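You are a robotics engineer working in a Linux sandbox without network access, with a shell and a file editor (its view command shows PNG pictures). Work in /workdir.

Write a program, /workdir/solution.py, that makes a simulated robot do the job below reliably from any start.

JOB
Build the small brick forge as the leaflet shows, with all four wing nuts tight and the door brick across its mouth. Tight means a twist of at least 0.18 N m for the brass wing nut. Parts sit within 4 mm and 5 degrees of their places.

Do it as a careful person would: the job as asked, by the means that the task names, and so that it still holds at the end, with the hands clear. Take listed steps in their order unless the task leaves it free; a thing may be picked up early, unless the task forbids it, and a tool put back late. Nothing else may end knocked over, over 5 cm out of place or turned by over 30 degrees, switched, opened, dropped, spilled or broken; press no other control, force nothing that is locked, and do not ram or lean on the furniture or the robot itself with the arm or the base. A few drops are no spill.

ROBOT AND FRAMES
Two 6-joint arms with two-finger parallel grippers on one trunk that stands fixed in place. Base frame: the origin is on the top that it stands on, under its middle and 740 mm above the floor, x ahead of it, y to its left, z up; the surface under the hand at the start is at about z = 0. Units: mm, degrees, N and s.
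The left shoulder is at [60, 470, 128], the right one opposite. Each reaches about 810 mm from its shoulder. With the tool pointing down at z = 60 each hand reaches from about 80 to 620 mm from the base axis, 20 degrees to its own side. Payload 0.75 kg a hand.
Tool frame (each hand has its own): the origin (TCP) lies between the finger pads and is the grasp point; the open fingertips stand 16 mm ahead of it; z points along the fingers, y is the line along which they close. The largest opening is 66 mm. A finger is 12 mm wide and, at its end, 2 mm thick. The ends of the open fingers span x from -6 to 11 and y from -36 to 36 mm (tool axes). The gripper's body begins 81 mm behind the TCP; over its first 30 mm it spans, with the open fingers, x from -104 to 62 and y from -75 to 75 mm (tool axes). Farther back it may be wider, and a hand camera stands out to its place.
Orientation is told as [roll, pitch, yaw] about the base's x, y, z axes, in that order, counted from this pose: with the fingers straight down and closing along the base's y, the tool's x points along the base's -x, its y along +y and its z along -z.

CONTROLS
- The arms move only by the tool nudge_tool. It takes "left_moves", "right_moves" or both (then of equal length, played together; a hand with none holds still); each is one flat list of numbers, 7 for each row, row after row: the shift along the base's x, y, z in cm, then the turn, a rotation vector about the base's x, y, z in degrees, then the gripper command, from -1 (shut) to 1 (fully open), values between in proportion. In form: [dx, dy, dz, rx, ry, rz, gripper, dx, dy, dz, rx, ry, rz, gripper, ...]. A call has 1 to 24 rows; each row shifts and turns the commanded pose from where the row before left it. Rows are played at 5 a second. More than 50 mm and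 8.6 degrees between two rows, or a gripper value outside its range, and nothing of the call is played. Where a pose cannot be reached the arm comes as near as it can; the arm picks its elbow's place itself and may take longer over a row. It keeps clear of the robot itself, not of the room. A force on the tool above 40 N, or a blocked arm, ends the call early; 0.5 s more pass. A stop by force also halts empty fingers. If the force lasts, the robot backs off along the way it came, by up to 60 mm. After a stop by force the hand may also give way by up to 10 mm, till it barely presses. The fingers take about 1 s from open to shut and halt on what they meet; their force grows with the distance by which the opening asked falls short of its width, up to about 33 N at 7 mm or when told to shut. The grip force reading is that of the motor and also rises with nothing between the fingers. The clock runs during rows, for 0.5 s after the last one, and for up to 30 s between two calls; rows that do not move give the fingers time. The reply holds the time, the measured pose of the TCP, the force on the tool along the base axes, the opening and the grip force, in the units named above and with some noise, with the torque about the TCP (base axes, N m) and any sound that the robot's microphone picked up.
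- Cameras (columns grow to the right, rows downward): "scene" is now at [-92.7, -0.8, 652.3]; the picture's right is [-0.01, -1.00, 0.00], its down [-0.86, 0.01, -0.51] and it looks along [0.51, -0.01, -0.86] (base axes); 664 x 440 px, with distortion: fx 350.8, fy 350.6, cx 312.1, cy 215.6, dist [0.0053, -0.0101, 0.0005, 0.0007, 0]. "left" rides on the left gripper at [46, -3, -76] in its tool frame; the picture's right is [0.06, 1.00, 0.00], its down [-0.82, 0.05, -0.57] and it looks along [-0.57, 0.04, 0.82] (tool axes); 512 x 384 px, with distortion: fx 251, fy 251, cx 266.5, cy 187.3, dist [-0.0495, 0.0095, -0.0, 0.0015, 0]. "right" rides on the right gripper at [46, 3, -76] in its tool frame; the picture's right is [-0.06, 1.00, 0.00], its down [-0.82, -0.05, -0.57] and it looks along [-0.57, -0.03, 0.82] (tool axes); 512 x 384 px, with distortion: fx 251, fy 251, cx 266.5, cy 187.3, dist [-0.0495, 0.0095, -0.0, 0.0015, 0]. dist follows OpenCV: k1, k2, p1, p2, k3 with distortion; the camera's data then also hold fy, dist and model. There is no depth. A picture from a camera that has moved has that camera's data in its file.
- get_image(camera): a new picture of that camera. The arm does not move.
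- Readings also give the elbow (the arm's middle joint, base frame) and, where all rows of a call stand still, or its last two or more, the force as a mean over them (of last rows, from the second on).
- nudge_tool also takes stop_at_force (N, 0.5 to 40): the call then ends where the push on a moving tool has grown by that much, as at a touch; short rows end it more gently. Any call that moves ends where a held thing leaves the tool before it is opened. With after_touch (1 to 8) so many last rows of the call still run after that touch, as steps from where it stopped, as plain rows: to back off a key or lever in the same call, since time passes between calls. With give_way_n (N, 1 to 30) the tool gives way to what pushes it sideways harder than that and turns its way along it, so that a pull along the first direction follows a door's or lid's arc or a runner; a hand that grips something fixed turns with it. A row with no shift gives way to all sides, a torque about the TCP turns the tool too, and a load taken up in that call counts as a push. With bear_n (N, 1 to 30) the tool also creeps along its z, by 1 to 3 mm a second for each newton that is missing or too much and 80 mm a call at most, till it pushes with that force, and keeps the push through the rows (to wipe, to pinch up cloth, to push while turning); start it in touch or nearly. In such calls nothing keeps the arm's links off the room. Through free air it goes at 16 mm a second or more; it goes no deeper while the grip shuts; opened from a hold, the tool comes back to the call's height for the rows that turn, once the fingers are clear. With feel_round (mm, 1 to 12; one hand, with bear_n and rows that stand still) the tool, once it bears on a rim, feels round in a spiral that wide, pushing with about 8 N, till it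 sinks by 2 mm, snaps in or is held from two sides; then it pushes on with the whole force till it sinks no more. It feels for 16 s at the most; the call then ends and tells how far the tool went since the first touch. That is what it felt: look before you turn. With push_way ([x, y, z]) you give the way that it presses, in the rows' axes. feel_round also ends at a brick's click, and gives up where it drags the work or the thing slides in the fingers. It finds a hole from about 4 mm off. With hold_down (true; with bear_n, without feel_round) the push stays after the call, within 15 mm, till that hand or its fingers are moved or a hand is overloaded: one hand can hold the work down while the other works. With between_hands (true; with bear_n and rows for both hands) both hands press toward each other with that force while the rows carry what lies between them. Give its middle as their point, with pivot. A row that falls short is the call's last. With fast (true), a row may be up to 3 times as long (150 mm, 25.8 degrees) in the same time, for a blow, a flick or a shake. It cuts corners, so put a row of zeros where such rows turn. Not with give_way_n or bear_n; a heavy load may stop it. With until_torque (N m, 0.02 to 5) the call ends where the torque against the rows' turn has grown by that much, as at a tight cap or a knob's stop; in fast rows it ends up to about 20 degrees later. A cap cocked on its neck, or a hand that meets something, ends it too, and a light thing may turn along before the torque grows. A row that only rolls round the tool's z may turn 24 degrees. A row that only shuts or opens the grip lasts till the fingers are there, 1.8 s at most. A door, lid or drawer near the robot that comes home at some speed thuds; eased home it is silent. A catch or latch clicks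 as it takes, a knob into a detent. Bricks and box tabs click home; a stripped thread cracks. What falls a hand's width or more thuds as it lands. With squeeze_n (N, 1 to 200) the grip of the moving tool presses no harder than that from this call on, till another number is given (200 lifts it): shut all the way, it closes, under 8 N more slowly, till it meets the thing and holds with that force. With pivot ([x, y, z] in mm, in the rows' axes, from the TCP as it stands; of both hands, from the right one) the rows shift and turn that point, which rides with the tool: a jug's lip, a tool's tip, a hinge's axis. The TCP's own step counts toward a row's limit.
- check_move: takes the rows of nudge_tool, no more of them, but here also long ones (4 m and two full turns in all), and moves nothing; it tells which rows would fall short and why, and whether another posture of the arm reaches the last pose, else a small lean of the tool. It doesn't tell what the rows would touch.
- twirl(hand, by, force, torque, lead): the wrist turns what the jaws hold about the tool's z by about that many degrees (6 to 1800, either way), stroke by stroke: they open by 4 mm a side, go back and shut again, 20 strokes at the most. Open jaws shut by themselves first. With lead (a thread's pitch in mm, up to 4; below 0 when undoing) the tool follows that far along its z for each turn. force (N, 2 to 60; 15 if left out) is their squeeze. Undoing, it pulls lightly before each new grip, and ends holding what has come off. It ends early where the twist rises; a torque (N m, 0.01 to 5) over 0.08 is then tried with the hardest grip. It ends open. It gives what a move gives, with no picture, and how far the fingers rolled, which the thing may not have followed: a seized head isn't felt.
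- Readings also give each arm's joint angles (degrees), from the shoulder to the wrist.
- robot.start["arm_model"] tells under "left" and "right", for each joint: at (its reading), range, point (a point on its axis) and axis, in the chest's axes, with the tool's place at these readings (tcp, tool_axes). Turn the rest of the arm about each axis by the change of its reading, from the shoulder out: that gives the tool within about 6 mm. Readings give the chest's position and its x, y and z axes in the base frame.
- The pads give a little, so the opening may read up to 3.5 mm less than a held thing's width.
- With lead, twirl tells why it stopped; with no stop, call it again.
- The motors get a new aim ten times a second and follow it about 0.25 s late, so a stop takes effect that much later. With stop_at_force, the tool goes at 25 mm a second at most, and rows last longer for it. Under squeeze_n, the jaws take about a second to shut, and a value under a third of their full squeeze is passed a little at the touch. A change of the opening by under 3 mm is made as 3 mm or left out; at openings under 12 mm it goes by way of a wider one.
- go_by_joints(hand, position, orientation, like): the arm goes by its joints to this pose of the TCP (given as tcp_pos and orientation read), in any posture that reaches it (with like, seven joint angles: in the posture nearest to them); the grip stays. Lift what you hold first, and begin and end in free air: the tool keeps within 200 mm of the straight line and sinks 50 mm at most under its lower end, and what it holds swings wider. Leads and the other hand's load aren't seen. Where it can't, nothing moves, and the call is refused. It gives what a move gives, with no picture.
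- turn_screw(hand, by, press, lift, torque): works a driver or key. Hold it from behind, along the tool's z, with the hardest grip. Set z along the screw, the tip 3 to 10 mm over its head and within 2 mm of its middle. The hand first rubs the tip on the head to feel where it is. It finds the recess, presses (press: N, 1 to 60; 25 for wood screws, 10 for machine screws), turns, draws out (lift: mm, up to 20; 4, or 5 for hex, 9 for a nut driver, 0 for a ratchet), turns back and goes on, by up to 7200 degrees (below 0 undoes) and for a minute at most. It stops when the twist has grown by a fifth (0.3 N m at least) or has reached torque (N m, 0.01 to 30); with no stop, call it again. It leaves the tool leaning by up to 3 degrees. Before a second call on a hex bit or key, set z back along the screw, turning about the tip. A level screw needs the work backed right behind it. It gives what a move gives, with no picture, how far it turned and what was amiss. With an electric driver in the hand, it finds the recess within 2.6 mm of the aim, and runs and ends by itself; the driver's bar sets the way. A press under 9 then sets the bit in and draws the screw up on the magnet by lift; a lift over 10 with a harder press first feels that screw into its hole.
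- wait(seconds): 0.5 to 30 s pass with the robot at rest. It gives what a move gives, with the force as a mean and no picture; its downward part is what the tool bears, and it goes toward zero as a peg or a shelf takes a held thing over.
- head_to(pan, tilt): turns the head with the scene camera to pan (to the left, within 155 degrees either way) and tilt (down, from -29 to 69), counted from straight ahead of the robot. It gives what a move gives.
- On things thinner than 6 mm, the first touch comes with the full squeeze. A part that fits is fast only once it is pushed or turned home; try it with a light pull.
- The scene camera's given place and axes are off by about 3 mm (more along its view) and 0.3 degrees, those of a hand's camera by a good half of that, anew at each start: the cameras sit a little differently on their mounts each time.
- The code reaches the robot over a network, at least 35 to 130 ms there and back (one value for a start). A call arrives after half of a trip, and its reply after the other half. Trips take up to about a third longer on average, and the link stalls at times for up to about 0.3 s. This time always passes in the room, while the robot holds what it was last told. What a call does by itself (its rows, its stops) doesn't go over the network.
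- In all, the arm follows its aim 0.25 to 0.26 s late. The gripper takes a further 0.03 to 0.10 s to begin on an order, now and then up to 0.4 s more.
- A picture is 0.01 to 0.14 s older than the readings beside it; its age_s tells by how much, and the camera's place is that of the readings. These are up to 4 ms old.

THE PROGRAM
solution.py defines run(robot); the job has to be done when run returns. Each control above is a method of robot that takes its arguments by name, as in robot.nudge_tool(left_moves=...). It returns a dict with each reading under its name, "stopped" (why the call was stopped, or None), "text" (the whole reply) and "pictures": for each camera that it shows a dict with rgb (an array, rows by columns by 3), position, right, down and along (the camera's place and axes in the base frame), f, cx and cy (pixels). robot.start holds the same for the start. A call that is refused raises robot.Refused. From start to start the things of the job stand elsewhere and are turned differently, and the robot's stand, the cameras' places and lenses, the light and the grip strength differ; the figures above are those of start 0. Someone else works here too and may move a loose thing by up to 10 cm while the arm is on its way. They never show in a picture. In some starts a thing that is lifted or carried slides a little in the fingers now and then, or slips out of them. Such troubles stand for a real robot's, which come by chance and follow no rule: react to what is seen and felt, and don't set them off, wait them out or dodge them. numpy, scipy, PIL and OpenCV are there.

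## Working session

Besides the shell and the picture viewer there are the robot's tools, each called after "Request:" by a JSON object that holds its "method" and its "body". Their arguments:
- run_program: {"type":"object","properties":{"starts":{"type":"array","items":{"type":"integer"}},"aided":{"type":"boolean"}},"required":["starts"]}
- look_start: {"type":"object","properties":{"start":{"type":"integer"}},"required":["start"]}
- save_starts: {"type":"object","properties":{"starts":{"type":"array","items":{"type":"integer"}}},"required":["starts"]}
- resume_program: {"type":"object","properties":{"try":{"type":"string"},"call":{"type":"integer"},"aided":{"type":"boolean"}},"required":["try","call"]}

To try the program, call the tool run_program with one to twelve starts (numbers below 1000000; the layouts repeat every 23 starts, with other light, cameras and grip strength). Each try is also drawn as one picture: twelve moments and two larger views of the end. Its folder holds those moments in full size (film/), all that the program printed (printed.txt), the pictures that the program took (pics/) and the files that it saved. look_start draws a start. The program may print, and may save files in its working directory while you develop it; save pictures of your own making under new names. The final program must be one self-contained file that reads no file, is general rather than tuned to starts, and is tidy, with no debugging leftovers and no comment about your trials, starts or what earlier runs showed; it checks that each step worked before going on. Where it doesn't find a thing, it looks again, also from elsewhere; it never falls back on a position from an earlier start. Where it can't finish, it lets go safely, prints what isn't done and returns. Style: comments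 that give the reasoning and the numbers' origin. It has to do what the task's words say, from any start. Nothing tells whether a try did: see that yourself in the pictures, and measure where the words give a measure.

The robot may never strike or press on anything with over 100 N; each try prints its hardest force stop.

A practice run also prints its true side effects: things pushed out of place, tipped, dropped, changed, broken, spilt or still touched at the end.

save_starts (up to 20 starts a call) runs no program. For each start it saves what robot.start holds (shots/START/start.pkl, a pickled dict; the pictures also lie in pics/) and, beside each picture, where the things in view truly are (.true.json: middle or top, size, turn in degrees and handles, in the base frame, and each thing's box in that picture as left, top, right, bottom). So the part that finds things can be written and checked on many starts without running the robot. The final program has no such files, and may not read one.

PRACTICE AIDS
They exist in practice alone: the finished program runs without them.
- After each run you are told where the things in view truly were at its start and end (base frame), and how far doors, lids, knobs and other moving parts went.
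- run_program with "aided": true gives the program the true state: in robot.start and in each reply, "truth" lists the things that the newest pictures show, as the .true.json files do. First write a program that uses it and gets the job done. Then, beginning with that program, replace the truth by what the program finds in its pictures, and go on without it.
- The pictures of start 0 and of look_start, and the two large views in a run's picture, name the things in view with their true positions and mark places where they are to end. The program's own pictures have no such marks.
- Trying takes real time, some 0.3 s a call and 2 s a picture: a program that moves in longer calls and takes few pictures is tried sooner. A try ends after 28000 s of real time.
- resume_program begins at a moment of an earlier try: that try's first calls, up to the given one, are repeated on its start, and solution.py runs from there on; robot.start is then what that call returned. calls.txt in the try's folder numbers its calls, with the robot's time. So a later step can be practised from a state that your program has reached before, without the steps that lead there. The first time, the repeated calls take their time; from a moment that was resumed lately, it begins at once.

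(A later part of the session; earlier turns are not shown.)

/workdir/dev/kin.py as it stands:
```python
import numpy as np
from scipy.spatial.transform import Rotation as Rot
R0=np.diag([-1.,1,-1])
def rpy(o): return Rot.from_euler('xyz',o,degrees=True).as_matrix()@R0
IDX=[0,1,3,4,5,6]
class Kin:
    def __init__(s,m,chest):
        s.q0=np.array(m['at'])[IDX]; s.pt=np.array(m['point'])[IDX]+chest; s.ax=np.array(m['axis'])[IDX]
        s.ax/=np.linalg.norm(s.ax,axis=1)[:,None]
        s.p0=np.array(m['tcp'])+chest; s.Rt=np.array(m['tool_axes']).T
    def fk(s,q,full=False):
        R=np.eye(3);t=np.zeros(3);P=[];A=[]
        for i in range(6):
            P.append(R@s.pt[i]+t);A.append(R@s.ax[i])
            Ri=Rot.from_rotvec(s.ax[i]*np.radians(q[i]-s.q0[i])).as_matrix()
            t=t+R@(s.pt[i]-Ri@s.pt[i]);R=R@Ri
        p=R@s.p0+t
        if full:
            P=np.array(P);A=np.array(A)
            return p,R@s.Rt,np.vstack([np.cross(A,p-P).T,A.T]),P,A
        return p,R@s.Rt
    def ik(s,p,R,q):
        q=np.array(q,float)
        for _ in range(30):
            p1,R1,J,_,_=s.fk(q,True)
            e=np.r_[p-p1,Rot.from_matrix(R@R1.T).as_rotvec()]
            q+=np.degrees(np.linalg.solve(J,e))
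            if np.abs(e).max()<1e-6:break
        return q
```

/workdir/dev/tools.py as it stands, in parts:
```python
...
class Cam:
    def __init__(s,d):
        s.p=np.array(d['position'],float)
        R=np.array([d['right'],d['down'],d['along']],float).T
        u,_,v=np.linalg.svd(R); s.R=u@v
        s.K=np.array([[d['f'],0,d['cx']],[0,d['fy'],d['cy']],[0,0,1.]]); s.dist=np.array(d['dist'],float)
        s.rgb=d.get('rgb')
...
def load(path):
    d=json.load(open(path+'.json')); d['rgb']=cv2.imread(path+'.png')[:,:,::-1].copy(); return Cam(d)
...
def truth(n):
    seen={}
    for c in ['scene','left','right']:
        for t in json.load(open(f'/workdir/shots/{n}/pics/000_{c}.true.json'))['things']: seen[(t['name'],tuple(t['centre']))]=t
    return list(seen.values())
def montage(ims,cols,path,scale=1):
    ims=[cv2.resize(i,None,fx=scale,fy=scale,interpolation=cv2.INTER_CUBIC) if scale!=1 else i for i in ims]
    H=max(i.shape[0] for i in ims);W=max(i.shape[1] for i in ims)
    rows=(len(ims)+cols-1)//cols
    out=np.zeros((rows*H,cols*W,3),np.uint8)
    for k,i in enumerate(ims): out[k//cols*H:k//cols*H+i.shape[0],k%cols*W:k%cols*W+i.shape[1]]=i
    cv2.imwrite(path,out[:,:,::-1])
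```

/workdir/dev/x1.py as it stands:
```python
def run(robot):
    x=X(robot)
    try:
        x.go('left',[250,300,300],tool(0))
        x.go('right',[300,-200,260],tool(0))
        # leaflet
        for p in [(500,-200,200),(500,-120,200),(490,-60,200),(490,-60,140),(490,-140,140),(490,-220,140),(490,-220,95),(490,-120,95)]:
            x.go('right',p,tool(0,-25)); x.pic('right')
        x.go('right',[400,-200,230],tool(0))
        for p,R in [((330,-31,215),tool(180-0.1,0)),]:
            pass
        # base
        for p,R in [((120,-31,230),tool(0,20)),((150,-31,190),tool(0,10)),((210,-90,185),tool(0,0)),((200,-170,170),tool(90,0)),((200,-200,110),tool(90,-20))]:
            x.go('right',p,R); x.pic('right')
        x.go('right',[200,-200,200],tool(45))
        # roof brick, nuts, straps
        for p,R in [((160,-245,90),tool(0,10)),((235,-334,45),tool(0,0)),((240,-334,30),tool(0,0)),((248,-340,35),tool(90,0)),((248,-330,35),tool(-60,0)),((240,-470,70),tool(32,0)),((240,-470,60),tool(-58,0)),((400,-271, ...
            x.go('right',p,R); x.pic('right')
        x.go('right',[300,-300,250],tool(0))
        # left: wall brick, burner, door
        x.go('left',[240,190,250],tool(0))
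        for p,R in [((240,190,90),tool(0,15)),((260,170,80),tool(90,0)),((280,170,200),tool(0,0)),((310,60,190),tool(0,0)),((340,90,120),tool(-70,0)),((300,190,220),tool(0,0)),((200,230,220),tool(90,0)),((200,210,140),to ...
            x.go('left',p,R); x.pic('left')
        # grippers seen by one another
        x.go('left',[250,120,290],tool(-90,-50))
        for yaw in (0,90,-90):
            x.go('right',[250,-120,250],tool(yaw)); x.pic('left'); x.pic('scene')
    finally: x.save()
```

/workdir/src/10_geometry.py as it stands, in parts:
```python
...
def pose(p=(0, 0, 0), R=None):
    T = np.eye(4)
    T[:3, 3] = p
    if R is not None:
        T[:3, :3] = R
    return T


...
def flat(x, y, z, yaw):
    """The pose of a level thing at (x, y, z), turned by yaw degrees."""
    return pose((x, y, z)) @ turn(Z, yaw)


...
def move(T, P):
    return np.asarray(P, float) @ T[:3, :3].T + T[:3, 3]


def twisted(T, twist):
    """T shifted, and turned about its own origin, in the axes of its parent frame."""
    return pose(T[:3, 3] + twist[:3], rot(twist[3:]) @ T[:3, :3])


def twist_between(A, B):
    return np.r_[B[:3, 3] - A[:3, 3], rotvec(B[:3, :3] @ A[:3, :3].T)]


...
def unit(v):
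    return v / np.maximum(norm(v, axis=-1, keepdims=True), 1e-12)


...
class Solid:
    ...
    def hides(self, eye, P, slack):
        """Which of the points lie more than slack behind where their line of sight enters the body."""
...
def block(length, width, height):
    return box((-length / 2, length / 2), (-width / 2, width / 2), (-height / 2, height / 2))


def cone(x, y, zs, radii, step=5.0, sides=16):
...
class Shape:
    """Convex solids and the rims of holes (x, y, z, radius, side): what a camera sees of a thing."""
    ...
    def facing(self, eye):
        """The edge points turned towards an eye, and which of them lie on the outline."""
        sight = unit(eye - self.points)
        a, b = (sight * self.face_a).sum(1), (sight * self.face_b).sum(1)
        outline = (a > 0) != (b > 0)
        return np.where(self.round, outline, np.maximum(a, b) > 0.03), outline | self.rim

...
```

View /workdir/tmp/a.png

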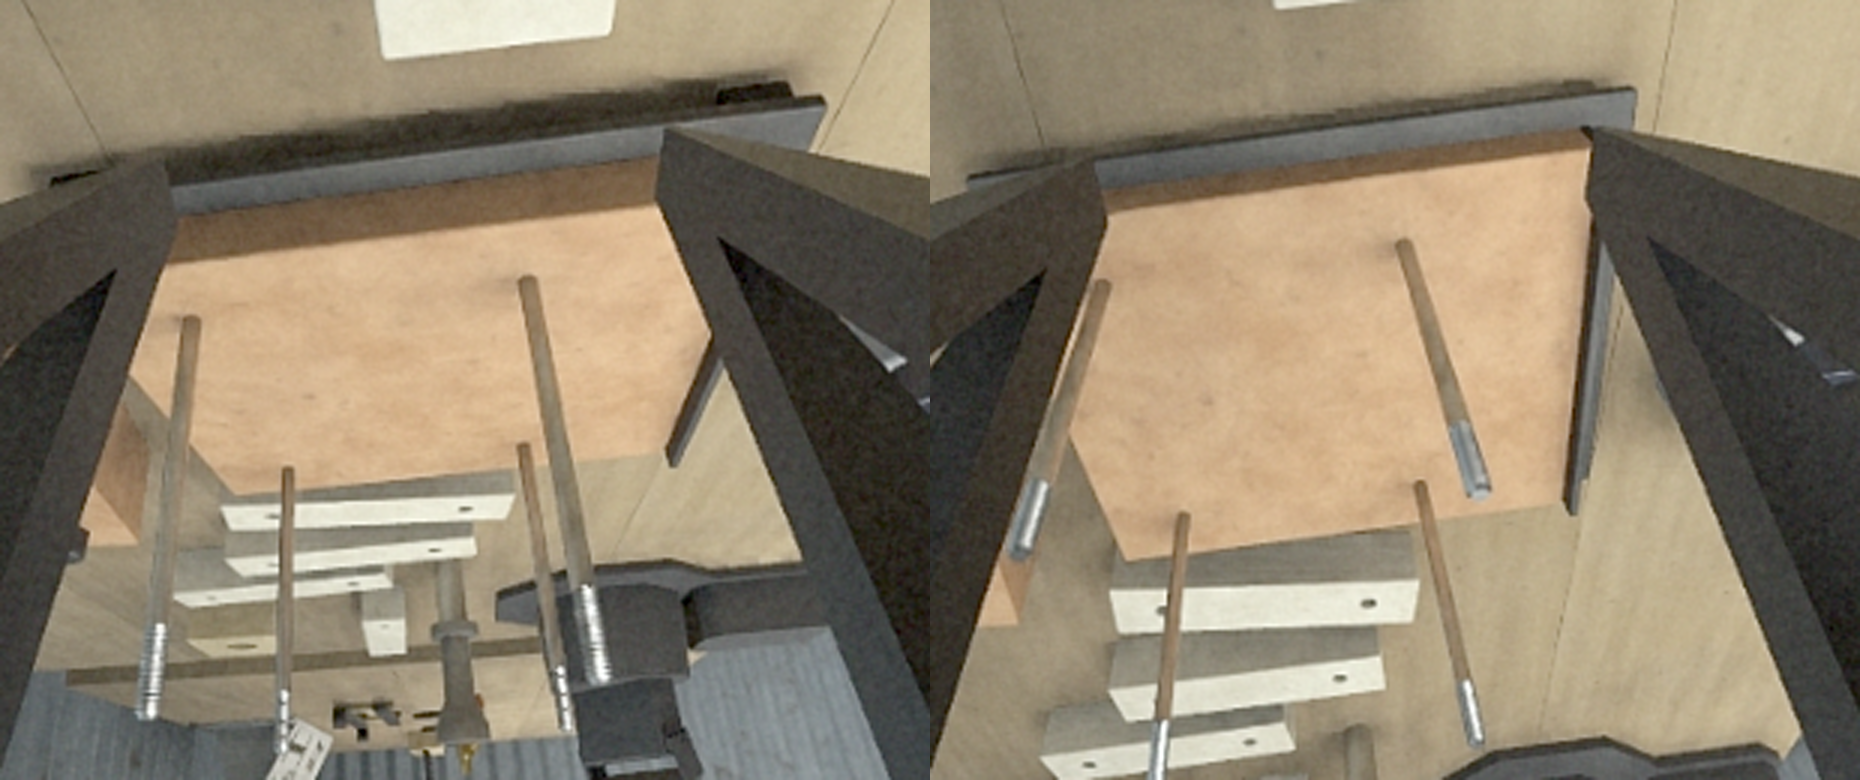

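View /workdir/tmp/b.png

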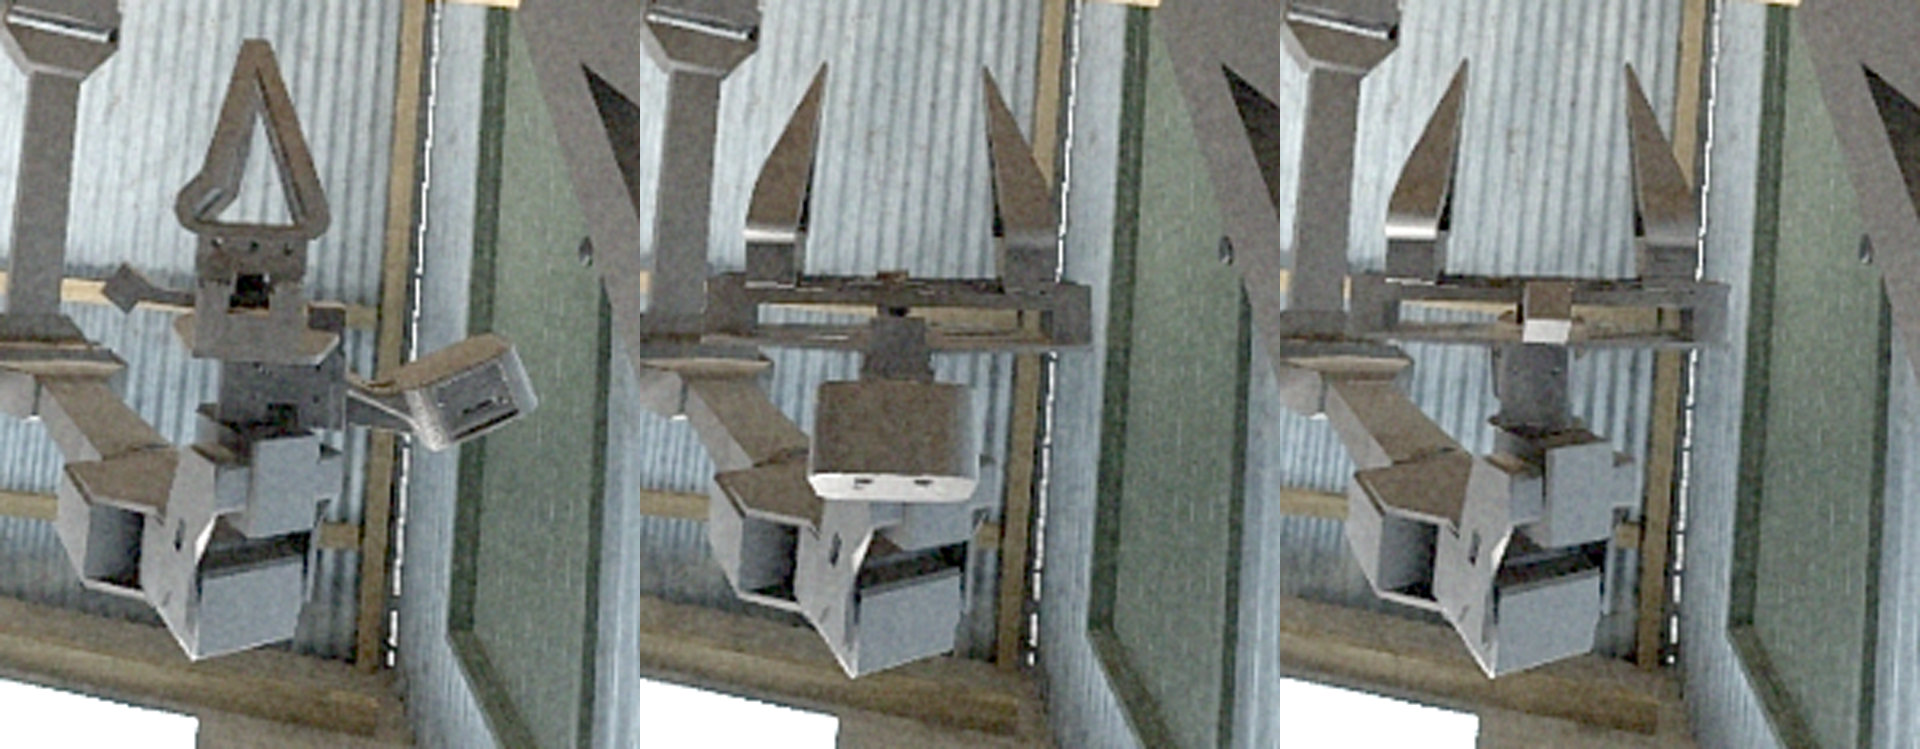

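```bash
cd /workdir/src; cat > 30_picture.py <<'E'
# ---------------------------------------------------------------------------
# Pictures: the lens model, and finding the edges of known shapes.
# ---------------------------------------------------------------------------


class Picture:
    def __init__(self, data):
        self.rgb = np.asarray(data["rgb"])
        self.height, self.width = self.rgb.shape[:2]
        self.f = np.array([data["f"], data.get("fy", data["f"])], float)
        self.centre = np.array([data["cx"], data["cy"]], float)
        self.dist = np.asarray(data.get("dist", np.zeros(5)), float)
        u, _, v = np.linalg.svd(np.array([data["right"], data["down"], data["along"]], float).T)
        self.told = pose(data["position"], u @ v)
        # Edges are sought in the root of the brightness and in two colour differences, which are
        # weighted up: a shaded brick is as dark as the table, but greyer.
        root = np.sqrt(self.rgb.astype(np.float32) + 6)
        mix = np.array([[1 / 3, 1 / 3, 1 / 3], [0.8, 0, -0.8], [-0.6, 1.2, -0.6]], np.float32)
        self.tones = cv2.GaussianBlur(root @ mix.T, (0, 0), 0.6)
        self.maps = {}

    def project(self, Q):
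        """The pixels of points given in the camera's frame."""
        k1, k2, p1, p2, k3 = self.dist
        depth = np.maximum(Q[..., 2], 1.0)
        x, y = np.clip(Q[..., 0] / depth, -2, 2), np.clip(Q[..., 1] / depth, -2, 2)
        r2 = x * x + y * y
        gain = 1 + r2 * (k1 + r2 * (k2 + r2 * k3))
        u = x * gain + 2 * p1 * x * y + p2 * (r2 + 2 * x * x)
        v = y * gain + p1 * (r2 + 2 * y * y) + 2 * p2 * x * y
        return np.stack([u, v], -1) * self.f + self.centre

    def slopes(self, Q):
        """How the pixels of these points change with them: N x 2 x 3."""
        here = self.project(Q)
        return np.stack([(self.project(Q + 0.05 * e) - here) / 0.05 for e in np.eye(3)], -1)

    def rays(self, pixels):
        K = np.array([[self.f[0], 0, self.centre[0]], [0, self.f[1], self.centre[1]], [0, 0, 1]])
        flat_points = cv2.undistortPoints(np.asarray(pixels, float).reshape(-1, 1, 2), K, self.dist)[:, 0]
        return np.c_[flat_points, np.ones(len(flat_points))]

    def inside(self, pixels, border=3):
        return ((pixels >= border) & (pixels <= np.array([self.width, self.height]) - 1 - border)).all(-1)

    def sample(self, image, pixels):
        pixels = pixels.astype(np.float32)
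        return cv2.remap(image, pixels[..., 0], pixels[..., 1], cv2.INTER_LINEAR, borderMode=cv2.BORDER_REPLICATE)

    def find_edges(self, pixels, normals, reach):
        """For each point the offset along its normal to the likeliest edge, and that edge's strength."""
        steps = np.arange(-math.ceil(reach) - 1.5, math.ceil(reach) + 2, 0.5)
        line = pixels[:, None] + steps[None, :, None] * normals[:, None]
        sideways = normals[:, None, ::-1] * [1, -1]
        profile = sum(self.sample(self.tones, line + s * sideways) for s in (-1, 0, 1)) / 3
        slope = norm(profile[:, 2:] - profile[:, :-2], axis=2)
        left, middle, right = slope[:, :-2], slope[:, 1:-1], slope[:, 2:]
        steps = steps[2:-2]
        peak = (middle >= left) & (middle > right)
        merit = peak * np.minimum(middle, 1.0) * np.exp(-0.5 * (steps / (0.7 * reach)) ** 2)
        rows, best = np.arange(len(pixels)), merit.argmax(1)
        a, b, c = left[rows, best], middle[rows, best], right[rows, best]
        fine = np.clip(0.25 * (c - a) / np.maximum(2 * b - a - c, 1e-6), -0.25, 0.25)
        return steps[best] + fine, b * peak[rows, best]

    def edge_maps(self, blur):
        """Eight maps, one for each direction, of how near a pixel is to an edge across that direction."""
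        if "sharp" not in self.maps:
            gx, gy = (cv2.Sobel(self.tones, cv2.CV_32F, *d) / 8 for d in ((1, 0), (0, 1)))
            xx, yy, xy = (gx * gx).sum(2), (gy * gy).sum(2), (gx * gy).sum(2)
            strength = np.clip((np.sqrt(xx + yy) - 0.12) / 0.45, 0, 1)
            double = np.arctan2(2 * xy, xx - yy)
            self.maps["sharp"] = [strength * np.maximum(np.cos(double - k * math.pi / 4), 0) ** 2 for k in range(8)]
        if blur not in self.maps:
            size = 2 * round(0.7 * blur) + 1
            disc = cv2.getStructuringElement(cv2.MORPH_ELLIPSE, (size, size))
            self.maps[blur] = np.array([cv2.GaussianBlur(cv2.dilate(m.astype(np.float32), disc), (0, 0), 0.6 * blur)
                                        for m in self.maps["sharp"]])
        return self.maps[blur]

    def edge_support(self, pixels, normals, blur):
        """Edge evidence (0 to 1) at pixels (... x N x 2) for edges with these normals."""
        maps = self.edge_maps(blur)
        way = np.round(np.arctan2(normals[..., 1], normals[..., 0]) / (math.pi / 8)).astype(int) % 8
        u = np.clip(pixels[..., 0] + 0.5, 0, self.width - 1).astype(int)
        v = np.clip(pixels[..., 1] + 0.5, 0, self.height - 1).astype(int)
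        return maps[way, v, u] * self.inside(pixels, 0)
E
cd ../dev; cat > base.py <<'E'
import glob,sys
for f in sorted(glob.glob('/workdir/src/*.py')):
    exec(compile(open(f).read(),f,'exec'),globals())
import pickle,json
from tools import montage,start,truth
np.set_printoptions(precision=2,suppress=True,linewidth=170)
E
cat > ba.py <<'E'
from base import *
L=pickle.load(open('../runs/005_start0/log.pkl','rb'))
D0=dict(px0=-134.5,px1=92.5,py=95,pz0=8,pz1=13,fx0=-112,fx1=88,fy=85,fz=34,lx0=-116,lz=40,ly=85,rx=50,ry=58,rr=3,rz=148,
  wh=50,wr=4,rh=58,rhr=4,sh=58,sr=4,br=12,dz=50,kr=9,kz=62,ww=36,wl=152,wz=32)
def shapes(d):
    S={}
    rods=[cone(a*d['rx'],b*d['ry'],(d['fz'],d['rz']),(d['rr'],)*2,6) for a in(-1,1) for b in (-1,1)]
    mk=lambda xs,ys,zs:box(xs,ys,zs,5)
    S['forge base']=Shape([mk((d['px0'],d['px1']),(-d['py'],d['py']),(d['pz0'],d['pz1'])),mk((d['fx0'],d['fx1']),(-d['fy'],d['fy']),(d['pz1'],d['fz'])),mk((d['lx0'],d['fx0']),(-d['ly'],d['ly']),(d['pz1'],d['lz']))]+rods)
    S['wall brick']=Shape([box((-d['wl']/2,d['wl']/2),(-d['ww']/2,d['ww']/2),(-16,d['wz']-16))],[(s*d['wh'],0,d['wz']-16,d['wr'],1) for s in(-1,1)])
    S['roof brick']=Shape([block(154,50,32)],[(s*d['rh'],0,16,d['rhr'],1) for s in(-1,1)])
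    S['clamp strap']=Shape([block(150,25,5)],[(s*d['sh'],0,2.5,d['sr'],1) for s in(-1,1)])
    S['short brick']=Shape([block(78,36,32)])
    S['burner brick']=Shape([block(154,48,56)],[(0,0,28,d['br'],1)])
    S['door brick']=Shape([box((-55,55),(-16,16),(0,d['dz'])),cone(0,0,(d['kz'],73),(d['kr'],)*2)])
    return S
def objects(tr):
    O=[]
    for t in tr:
        n=t['name'];c=np.array(t['centre']);y=t['yaw']
        if n=='forge base': O.append([n,flat(c[0],c[1],0,y+90)@pose((21,0,0))])
        elif n=='wall brick': O.append([n,flat(*c,y+90)])
        elif n=='door brick': O.append([n,flat(c[0],c[1],0,y)])
        elif n=='clamp strap': O.append([n,flat(c[0],c[1],14.5,y)])
        elif n in('roof brick','short brick','burner brick'): O.append([n,flat(*c,y)])
    return O
def fmask(p):
    g=cv2.GaussianBlur(p.rgb.max(2),(0,0),1.5)
    return None
FING={'right':[[(0,180),(60,183),(183,128),(192,135),(194,155),(112,384),(0,384)],[(345,120),(356,118),(512,165),(512,384),(440,384),(343,150)]],
      'left':[[(0,158),(60,160),(178,119),(186,125),(186,155),(88,384),(0,384)],[(338,134),(350,128),(470,185),(512,180),(512,384),(405,384),(337,158)]]}
def gather(p,cam,T,O,S):
    out=[]
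    mask=np.zeros((p.height,p.width),np.uint8)
    for poly in FING.get(cam,[]): cv2.fillPoly(mask,[np.array(poly)],1)
    mask=cv2.dilate(mask,np.ones((15,15),np.uint8))
    for k,(n,To) in enumerate(O):
        sh=S[n]; eye=move(inv(To),T[:3,3]); ok,outl=sh.facing(eye)
        Q=move(inv(T)@To,sh.points); uv=p.project(Q)
        ok&=p.inside(uv,4)&(Q[:,2]>20)
        idx=np.flatnonzero(ok)
        idx=idx[mask[uv[idx,1].astype(int),uv[idx,0].astype(int)]==0]
        W=move(To,sh.points[idx]); vis=np.ones(len(idx),bool)
        for (n2,T2) in O:
            A=inv(T2);e=move(A,T[:3,3]);PP=move(A,W)
            for s in S[n2].solids:
                if len(idx): vis&=~s.hides(e,PP,0.7)
        idx=idx[vis]
        if len(idx)>5 and (cam=='scene' or norm(To[:3,3]-T[:3,3])<450): out.append((k,idx))
    return out
def geom(p,T,To,sh,idx):
    A=inv(T)@To;Q=move(A,sh.points[idx]);J=p.slopes(Q);t=unit(np.einsum('nij,nj->ni',J,sh.tangents[idx]@A[:3,:3].T));n=t[:,::-1]*[1,-1]
    return p.project(Q),n,J@T[:3,:3].T,move(To,sh.points[idx])
def search(p,cam,T,O,S,rng):
    G=gather(p,cam,T,O,S)
    if not G: return T
    parts=[geom(p,T,O[k][1],S[O[k][0]],idx) for k,idx in G]
    uv,n,J,W=[np.concatenate(x) for x in zip(*parts)]
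    sel=rng.permutation(len(uv))[:400];uv,n,J,W=uv[sel],n[sel],J[sel],W[sel]
    Jt=-np.concatenate([J,np.cross((W-T[:3,3])[:,None],J)],2)
    sd=np.r_[[7]*3,[3*DEG]*3]; H=rng.normal(size=(6000,6))*sd
    for blur in (10,6,6,3,3,1.5):
        s=p.edge_support(uv+np.einsum('nij,hj->hni',Jt,H),n,blur).mean(1)-0.004*((H/sd)**2).sum(1)
        best=H[np.argsort(-s)[:40]]; top=best[0]
        C=np.cov(best.T)*0.3+np.diag(sd**2)*1e-4
        H=np.vstack([best,best[rng.integers(0,40,1500)]+rng.multivariate_normal(np.zeros(6),C,1500)])
    return twisted(T,top)
def draw(p,cam,T,O,S,k=2):
    im=cv2.resize(p.rgb,None,fx=k,fy=k,interpolation=cv2.INTER_CUBIC)
    for j,idx in gather(p,cam,T,O,S):
        uv,n,_,_=geom(p,T,O[j][1],S[O[j][0]],idx)
        o,st=p.find_edges(uv,n,1.5)
        for u,g in zip(uv,(np.abs(o)<0.8)&(st>.2)): cv2.circle(im,tuple(np.round(((u+.5)*k-.5)*16).astype(int)),16,(0,255,0) if g else (255,0,0),-1,cv2.LINE_AA,4)
    return im
def bundle(V,O,d,free,reaches,O0):
    for reach in reaches:
        S=shapes(d); dS={}
        for f in free:
            e=dict(d);e[f]+=1e-3;dS[f]=shapes(e)
        N=6*len(V)+3*len(O)+len(free);Hs=np.zeros((N,N));g=np.zeros(N);res=[]
        for v,(i,cam,p,T) in enumerate(V):
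            for k,idx in gather(p,cam,T,O,S):
                nme,To=O[k];sh=S[nme]
                uv,n,J,W=geom(p,T,To,sh,idx);o,st=p.find_edges(uv,n,reach)
                a=np.einsum('ni,nij->nj',n,J)
                w=np.clip((st-0.15)/0.5,0,1)/(1+(o/(0.25*reach))**2)**2/0.5**2
                A=np.zeros((len(idx),N))
                A[:,6*v:6*v+6]=-np.c_[a,np.cross(W-T[:3,3],a)]
                b=6*len(V)+3*k;A[:,b:b+2]=a[:,:2];A[:,b+2]=np.cross(W-To[:3,3],a)[:,2]
                for j,f in enumerate(free):
                    if len(dS[f][nme].points)==len(sh.points):
                        A[:,N-len(free)+j]=(((dS[f][nme].points[idx]-sh.points[idx])/1e-3@To[:3,:3].T)*a).sum(1)
                Hs+=A.T@(A*w[:,None]);g+=A.T@(w*o);res+=list(o[(st>.3)&(np.abs(o)<1.2)])
            W_=np.r_[[1/10**2]*3,[1/(4*DEG)**2]*3];s=slice(6*v,6*v+6);Hs[s,s]+=np.diag(W_);g[s]-=W_*twist_between(p.told,T)
        for k in range(len(O)):
            W_=np.r_[1/.3**2,1/.3**2,1/(.3*DEG)**2]*(1e-3 if O[k][0]=='forge base' else 1);s=slice(6*len(V)+3*k,6*len(V)+3*k+3);Hs[s,s]+=np.diag(W_);g[s]-=W_*twist_between(O0[k][1],O[k][1])[[0,1,5]]
        for j in range(len(free)): Hs[N-1-j,N-1-j]+=1
        x=np.linalg.solve(Hs,g)
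        for v in range(len(V)): V[v][3]=twisted(V[v][3],x[6*v:6*v+6])
        for k in range(len(O)):
            b=6*len(V)+3*k;O[k][1]=twisted(O[k][1],np.r_[x[b:b+2],0,0,0,x[b+2]])
        for j,f in enumerate(free): d[f]+=x[N-len(free)+j]
        print(reach,len(res),np.std(res).round(3))
    return np.linalg.inv(Hs)
if __name__=='__main__':
    O=objects(truth(0));O0=[list(o) for o in O];d=dict(D0);S=shapes(d);rng=np.random.default_rng(0)
    V=[]
    for i,(n,k,r) in enumerate(L):
        if i in (0,21,23,25,27,29,32,42,44,46,48,52,54,56,58,60,62,64,66,68):
            for cam,data in r['pictures'].items():
                p=Picture(data);T=search(p,cam,p.told,O,S,rng);p.maps={};V.append([i,cam,p,T])
    bundle(V,O,d,[],[5,4,3,3],O0)
    free=[f for f in d if f not in('rz',)]
    C=bundle(V,O,d,free,[5,5,4,4,3,3,2,2,1.5,1.5],O0)
    print({f:round(d[f],2) for f in d});S=shapes(d)
    for i,cam,p,T in V: t=twist_between(p.told,T);print(i,cam,t[:3],t[3:]/DEG)
    for o,o0 in zip(O,O0): t=twist_between(o0[1],o[1]);print(o[0],t[:2],round(t[5]/DEG,2))
    montage([draw(p,c,T,O,S,1.3) for i,c,p,T in V if i in(21,23,25,27,29,42,52,60,46)],3,'../tmp/a.png')
E
time python3 ba.py
```

```text
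5 10219 0.565
4 10794 0.506
3 11005 0.49
3 10984 0.479
5 10693 0.47
5 11496 0.412
4 11848 0.374
4 11902 0.359
3 11985 0.356
3 11950 0.351
2 12049 0.348
2 11996 0.345
1.5 11994 0.346
1.5 11939 0.344
{'px0': np.float64(-135.5), 'px1': np.float64(91.86), 'py': np.float64(95.09), 'pz0': np.float64(13.25), 'pz1': np.float64(18.53), 'fx0': np.float64(-114.43), 'fx1': np.float64(87.28), 'fy': np.float64(84.96), 'fz': np.float64(37.49), 'lx0': np.float64(-116.49), 'lz': np.float64(39.08), 'ly': np.float64(84.99), 'rx': np.float64(51.07), 'ry': np.float64(59.1), 'rr': np.float64(2.89), 'rz': 148, 'wh': np.float64(50.97), 'wr': np.float64(4.05), 'rh': np.float64(59.15), 'rhr': np.float64(4.02), 'sh': np.float64(59.2), 'sr': np.float64(3.75), 'br': np.float64(11.65), 'dz': np.float64(49.36), 'kr': np.float64(9.49), 'kz': np.float64(60.53), 'ww': np.float64(35.67), 'wl': np.float64(151.47), 'wz': np.float64(31.34)}
0 scene [-1.66  2.65  1.17] [-0.04  0.08  0.06]
0 right [ 4.29 -6.37  7.26] [0.85 2.78 0.71]
0 left [2.69 3.21 2.8 ] [ 1.67 -0.26  1.38]
21 right [ 6.52 -6.02 10.12] [0.65 3.05 0.54]
23 right [ 5.52 -5.7   9.42] [0.6  3.08 0.16]
25 right [ 3.3  -4.85  7.61] [ 0.61  2.93 -0.32]
27 right [ 1.06 -3.    4.99] [ 0.86  2.86 -0.43]
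29 right [ 0.07 -2.73  4.35] [ 1.2   2.19 -1.08]
32 right [ 2.07 -3.53  7.46] [ 1.17  2.72 -0.99]
42 right [ 0.89 -0.2   2.89] [ 2.45  0.73 -1.38]
44 right [ 1.32 -1.23  4.35] [ 1.95  0.56 -1.58]
46 right [ 4.01 -4.37  5.47] [ 2.28  2.06 -0.68]
48 right [ 4.34 -5.91  5.77] [2.42 2.09 0.26]
52 left [3.32 3.52 2.32] [1.63 0.01 0.36]
54 left [1.65 1.93 1.87] [1.45 0.03 0.74]
56 left [3.11 3.27 2.48] [ 1.64 -0.35  1.11]
58 left [3.04 2.84 3.53] [ 1.5  -0.3   1.37]
60 left [1.93 0.64 4.8 ] [ 1.66 -0.44  1.08]
62 left [2.84 3.27 2.66] [ 1.65 -0.27  1.28]
64 left [3.83 4.44 2.49] [ 1.42 -0.17  1.34]
66 left [3.67 2.92 4.  ] [ 1.3  -0.57  1.  ]
68 left [4.33 4.74 2.82] [ 1.52 -0.27  1.35]
forge base [0.42 0.39] 0.36
wall brick [0.14 0.22] 0.29
wall brick [-0.08  0.12] 0.23
wall brick [-0.17  0.24] -0.09
wall brick [0.31 0.8 ] -0.19
short brick [-0.22  0.27] 0.02
roof brick [ 0.08 -0.64] -0.06
clamp strap [-0.29 -0.72] 0.35
short brick [-0.41 -0.13] -0.12
roof brick [-0.16 -0.56] -0.42
clamp strap [-0.03 -0.47] 0.39
burner brick [0.09 0.17] 0.43
door brick [0.66 0.72] 0.05
real	0m21.175s
user	0m25.829s
sys	0m0.863s
```

View /workdir/tmp/a.png

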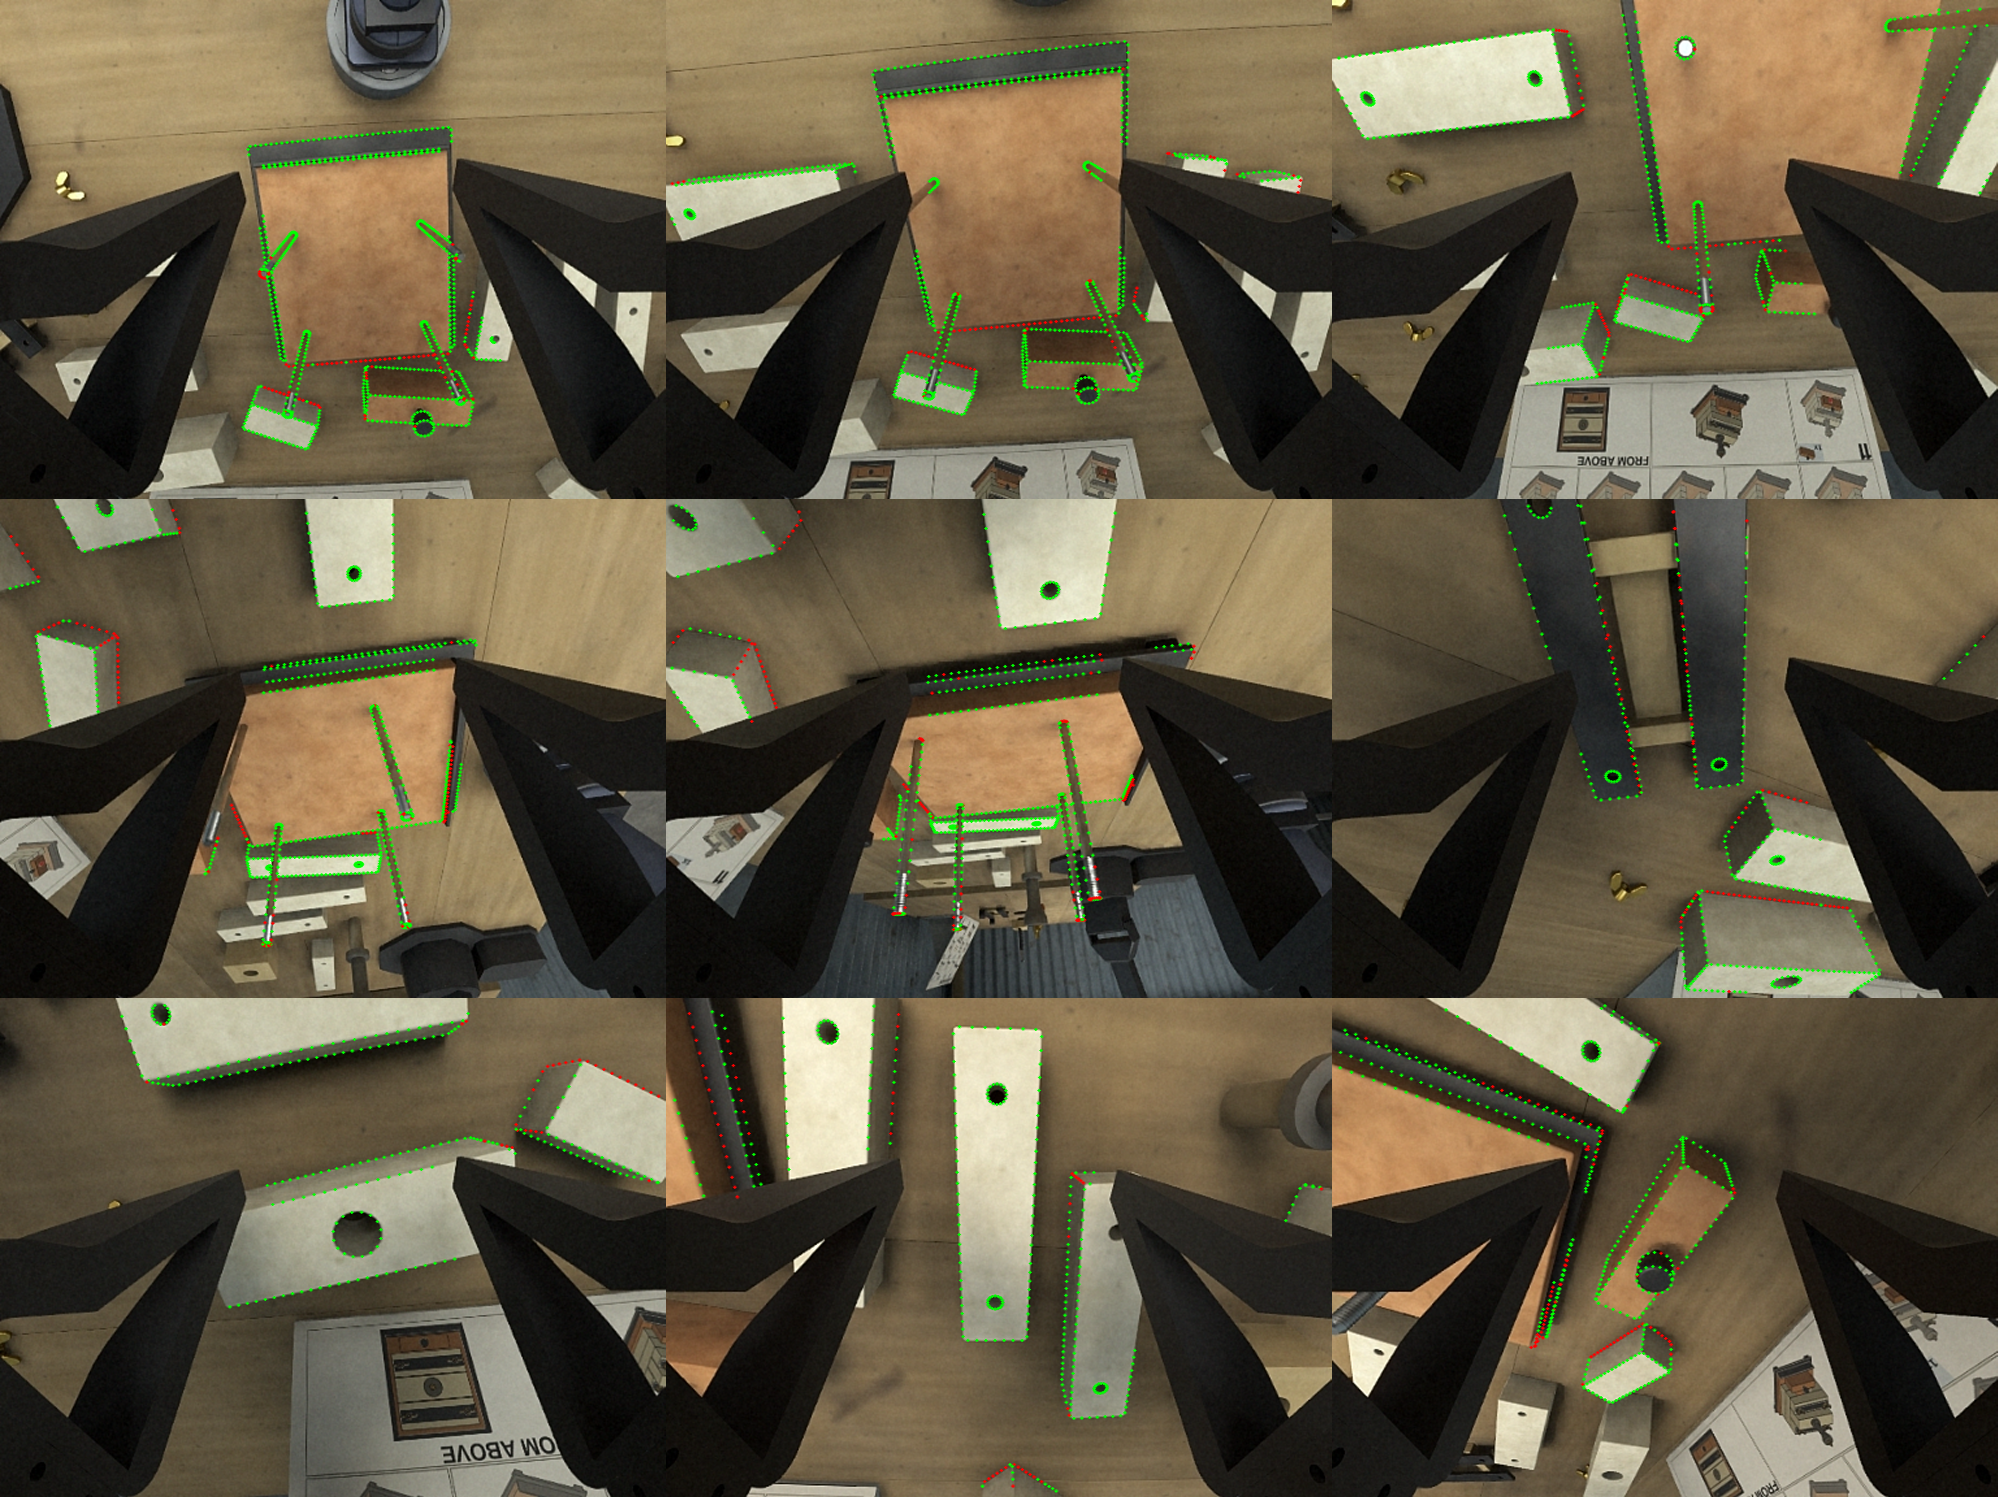

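```bash
cd /workdir/dev; cat > ba2.py <<'E'
from ba import *
from kin import Kin,IDX
O=objects(truth(0));O0=[list(o) for o in O];d=dict(D0);d.update(px0=-135.5,px1=91.5,pz0=13,pz1=18,fx0=-114,fx1=82,fz=38,lx0=-118,lz=48,rx=51,ry=59,wh=51,rh=59,sh=59,sr=3.75,br=11.7,kr=9.5,kz=61)
S=shapes(d);rng=np.random.default_rng(0)
V=[]
for i,(n,k,r) in enumerate(L):
    if i in (0,21,23,25,27,29,32,42,44,46,48,52,54,56,58,60,62,64,66,68,71,72):
        for cam,data in r['pictures'].items():
            p=Picture(data);T=search(p,cam,p.told,O,S,rng);p.maps={};V.append([i,cam,p,T])
bundle(V,O,d,[],[5,3,3],O0)
free=[f for f in d if f not in('rz','ww','wl','wz')]
C=bundle(V,O,d,free,[6,5,4,4,3,3,2,2,1.5,1.5],O0)
print({f:float(round(d[f],2)) for f in d});S=shapes(d)
ims=[draw(p,c,T,O,S,3)[y:y+800,x:x+900] for i,c,p,T in V for (j,x,y) in((23,420,60),(27,400,300),(29,400,280),(60,0,0)) if i==j]
montage(ims,2,'../tmp/a.png')
pickle.dump([(i,c,p.told,T,C[6*v:6*v+6,6*v:6*v+6]) for v,(i,c,p,T) in enumerate(V)],open('../tmp/poses.pkl','wb'))
E
python3 ba2.py | tail -2; cat > cal.py <<'E'
from base import *
from kin import Kin,IDX
L=pickle.load(open('../runs/005_start0/log.pkl','rb'));s=L[0][2]
P=pickle.load(open('../tmp/poses.pkl','rb'))
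for h in('right','left'):
    K=Kin(s['arm_model'][h],np.array(s['chest position']))
    A=[];b=[];ids=[]
    for i,c,told,T,C in P:
        if c!=h: continue
        q=np.array(L[i][2][h+'_joint angles'])[IDX]
        p,R,J,Pt,Ax=K.fk(q,True)
        Jc=np.vstack([np.cross(Ax,told[:3,3]-Pt).T,Ax.T])*DEG
        M=np.zeros((6,6));M[:3,:3]=R;M[3:,3:]=R*DEG
        w=np.r_[[1/.4]*3,[1/(.12*DEG)]*3]
        A.append(np.c_[Jc,M]*w[:,None]);b.append(twist_between(told,T)*w);ids.append(i)
        if i==0: print('mount',(inv(pose(p,R))@told).round(3))
    pr=np.diag(np.r_[[1/2.]*6,[1/1.5]*3,[1/.2]*3])
    x=np.linalg.lstsq(np.vstack(A+[pr]),np.r_[np.concatenate(b),np.zeros(12)],rcond=None)[0]
    print(h,x)
    for i,a,bb in zip(ids,A,b): r=(bb-a@x)/w;print(i,r[:3],r[3:]/DEG,np.array(L[i][2][h+'_joint angles'])[IDX])
E
python3 cal.py
```

```text
1.5 14514 0.344
{'px0': -135.9, 'px1': 91.8, 'py': 95.13, 'pz0': 13.77, 'pz1': 18.95, 'fx0': -114.95, 'fx1': 83.74, 'fy': 85.02, 'fz': 37.82, 'lx0': -118.93, 'lz': 46.07, 'ly': 84.6, 'rx': 51.12, 'ry': 59.25, 'rr': 2.89, 'rz': 148.0, 'wh': 51.09, 'wr': 4.05, 'rh': 59.17, 'rhr': 4.02, 'sh': 59.16, 'sr': 3.69, 'br': 11.65, 'dz': 49.72, 'kr': 9.4, 'kz': 60.83, 'ww': 36.0, 'wl': 152.0, 'wz': 32.0}
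mount [[ -0.06  -0.82  -0.57  45.64]
 [  1.    -0.05  -0.04   3.91]
 [ -0.    -0.58   0.82 -75.72]
 [  0.     0.     0.     1.  ]]Traceback (most recent call last):
  File "/workdir/dev/cal.py", line 10, in <module>
    q=np.array(L[i][2][h+'_joint angles'])[IDX]
               ~~~~~~~^^^^^^^^^^^^^^^^^^^
KeyError: 'right_joint angles'
```

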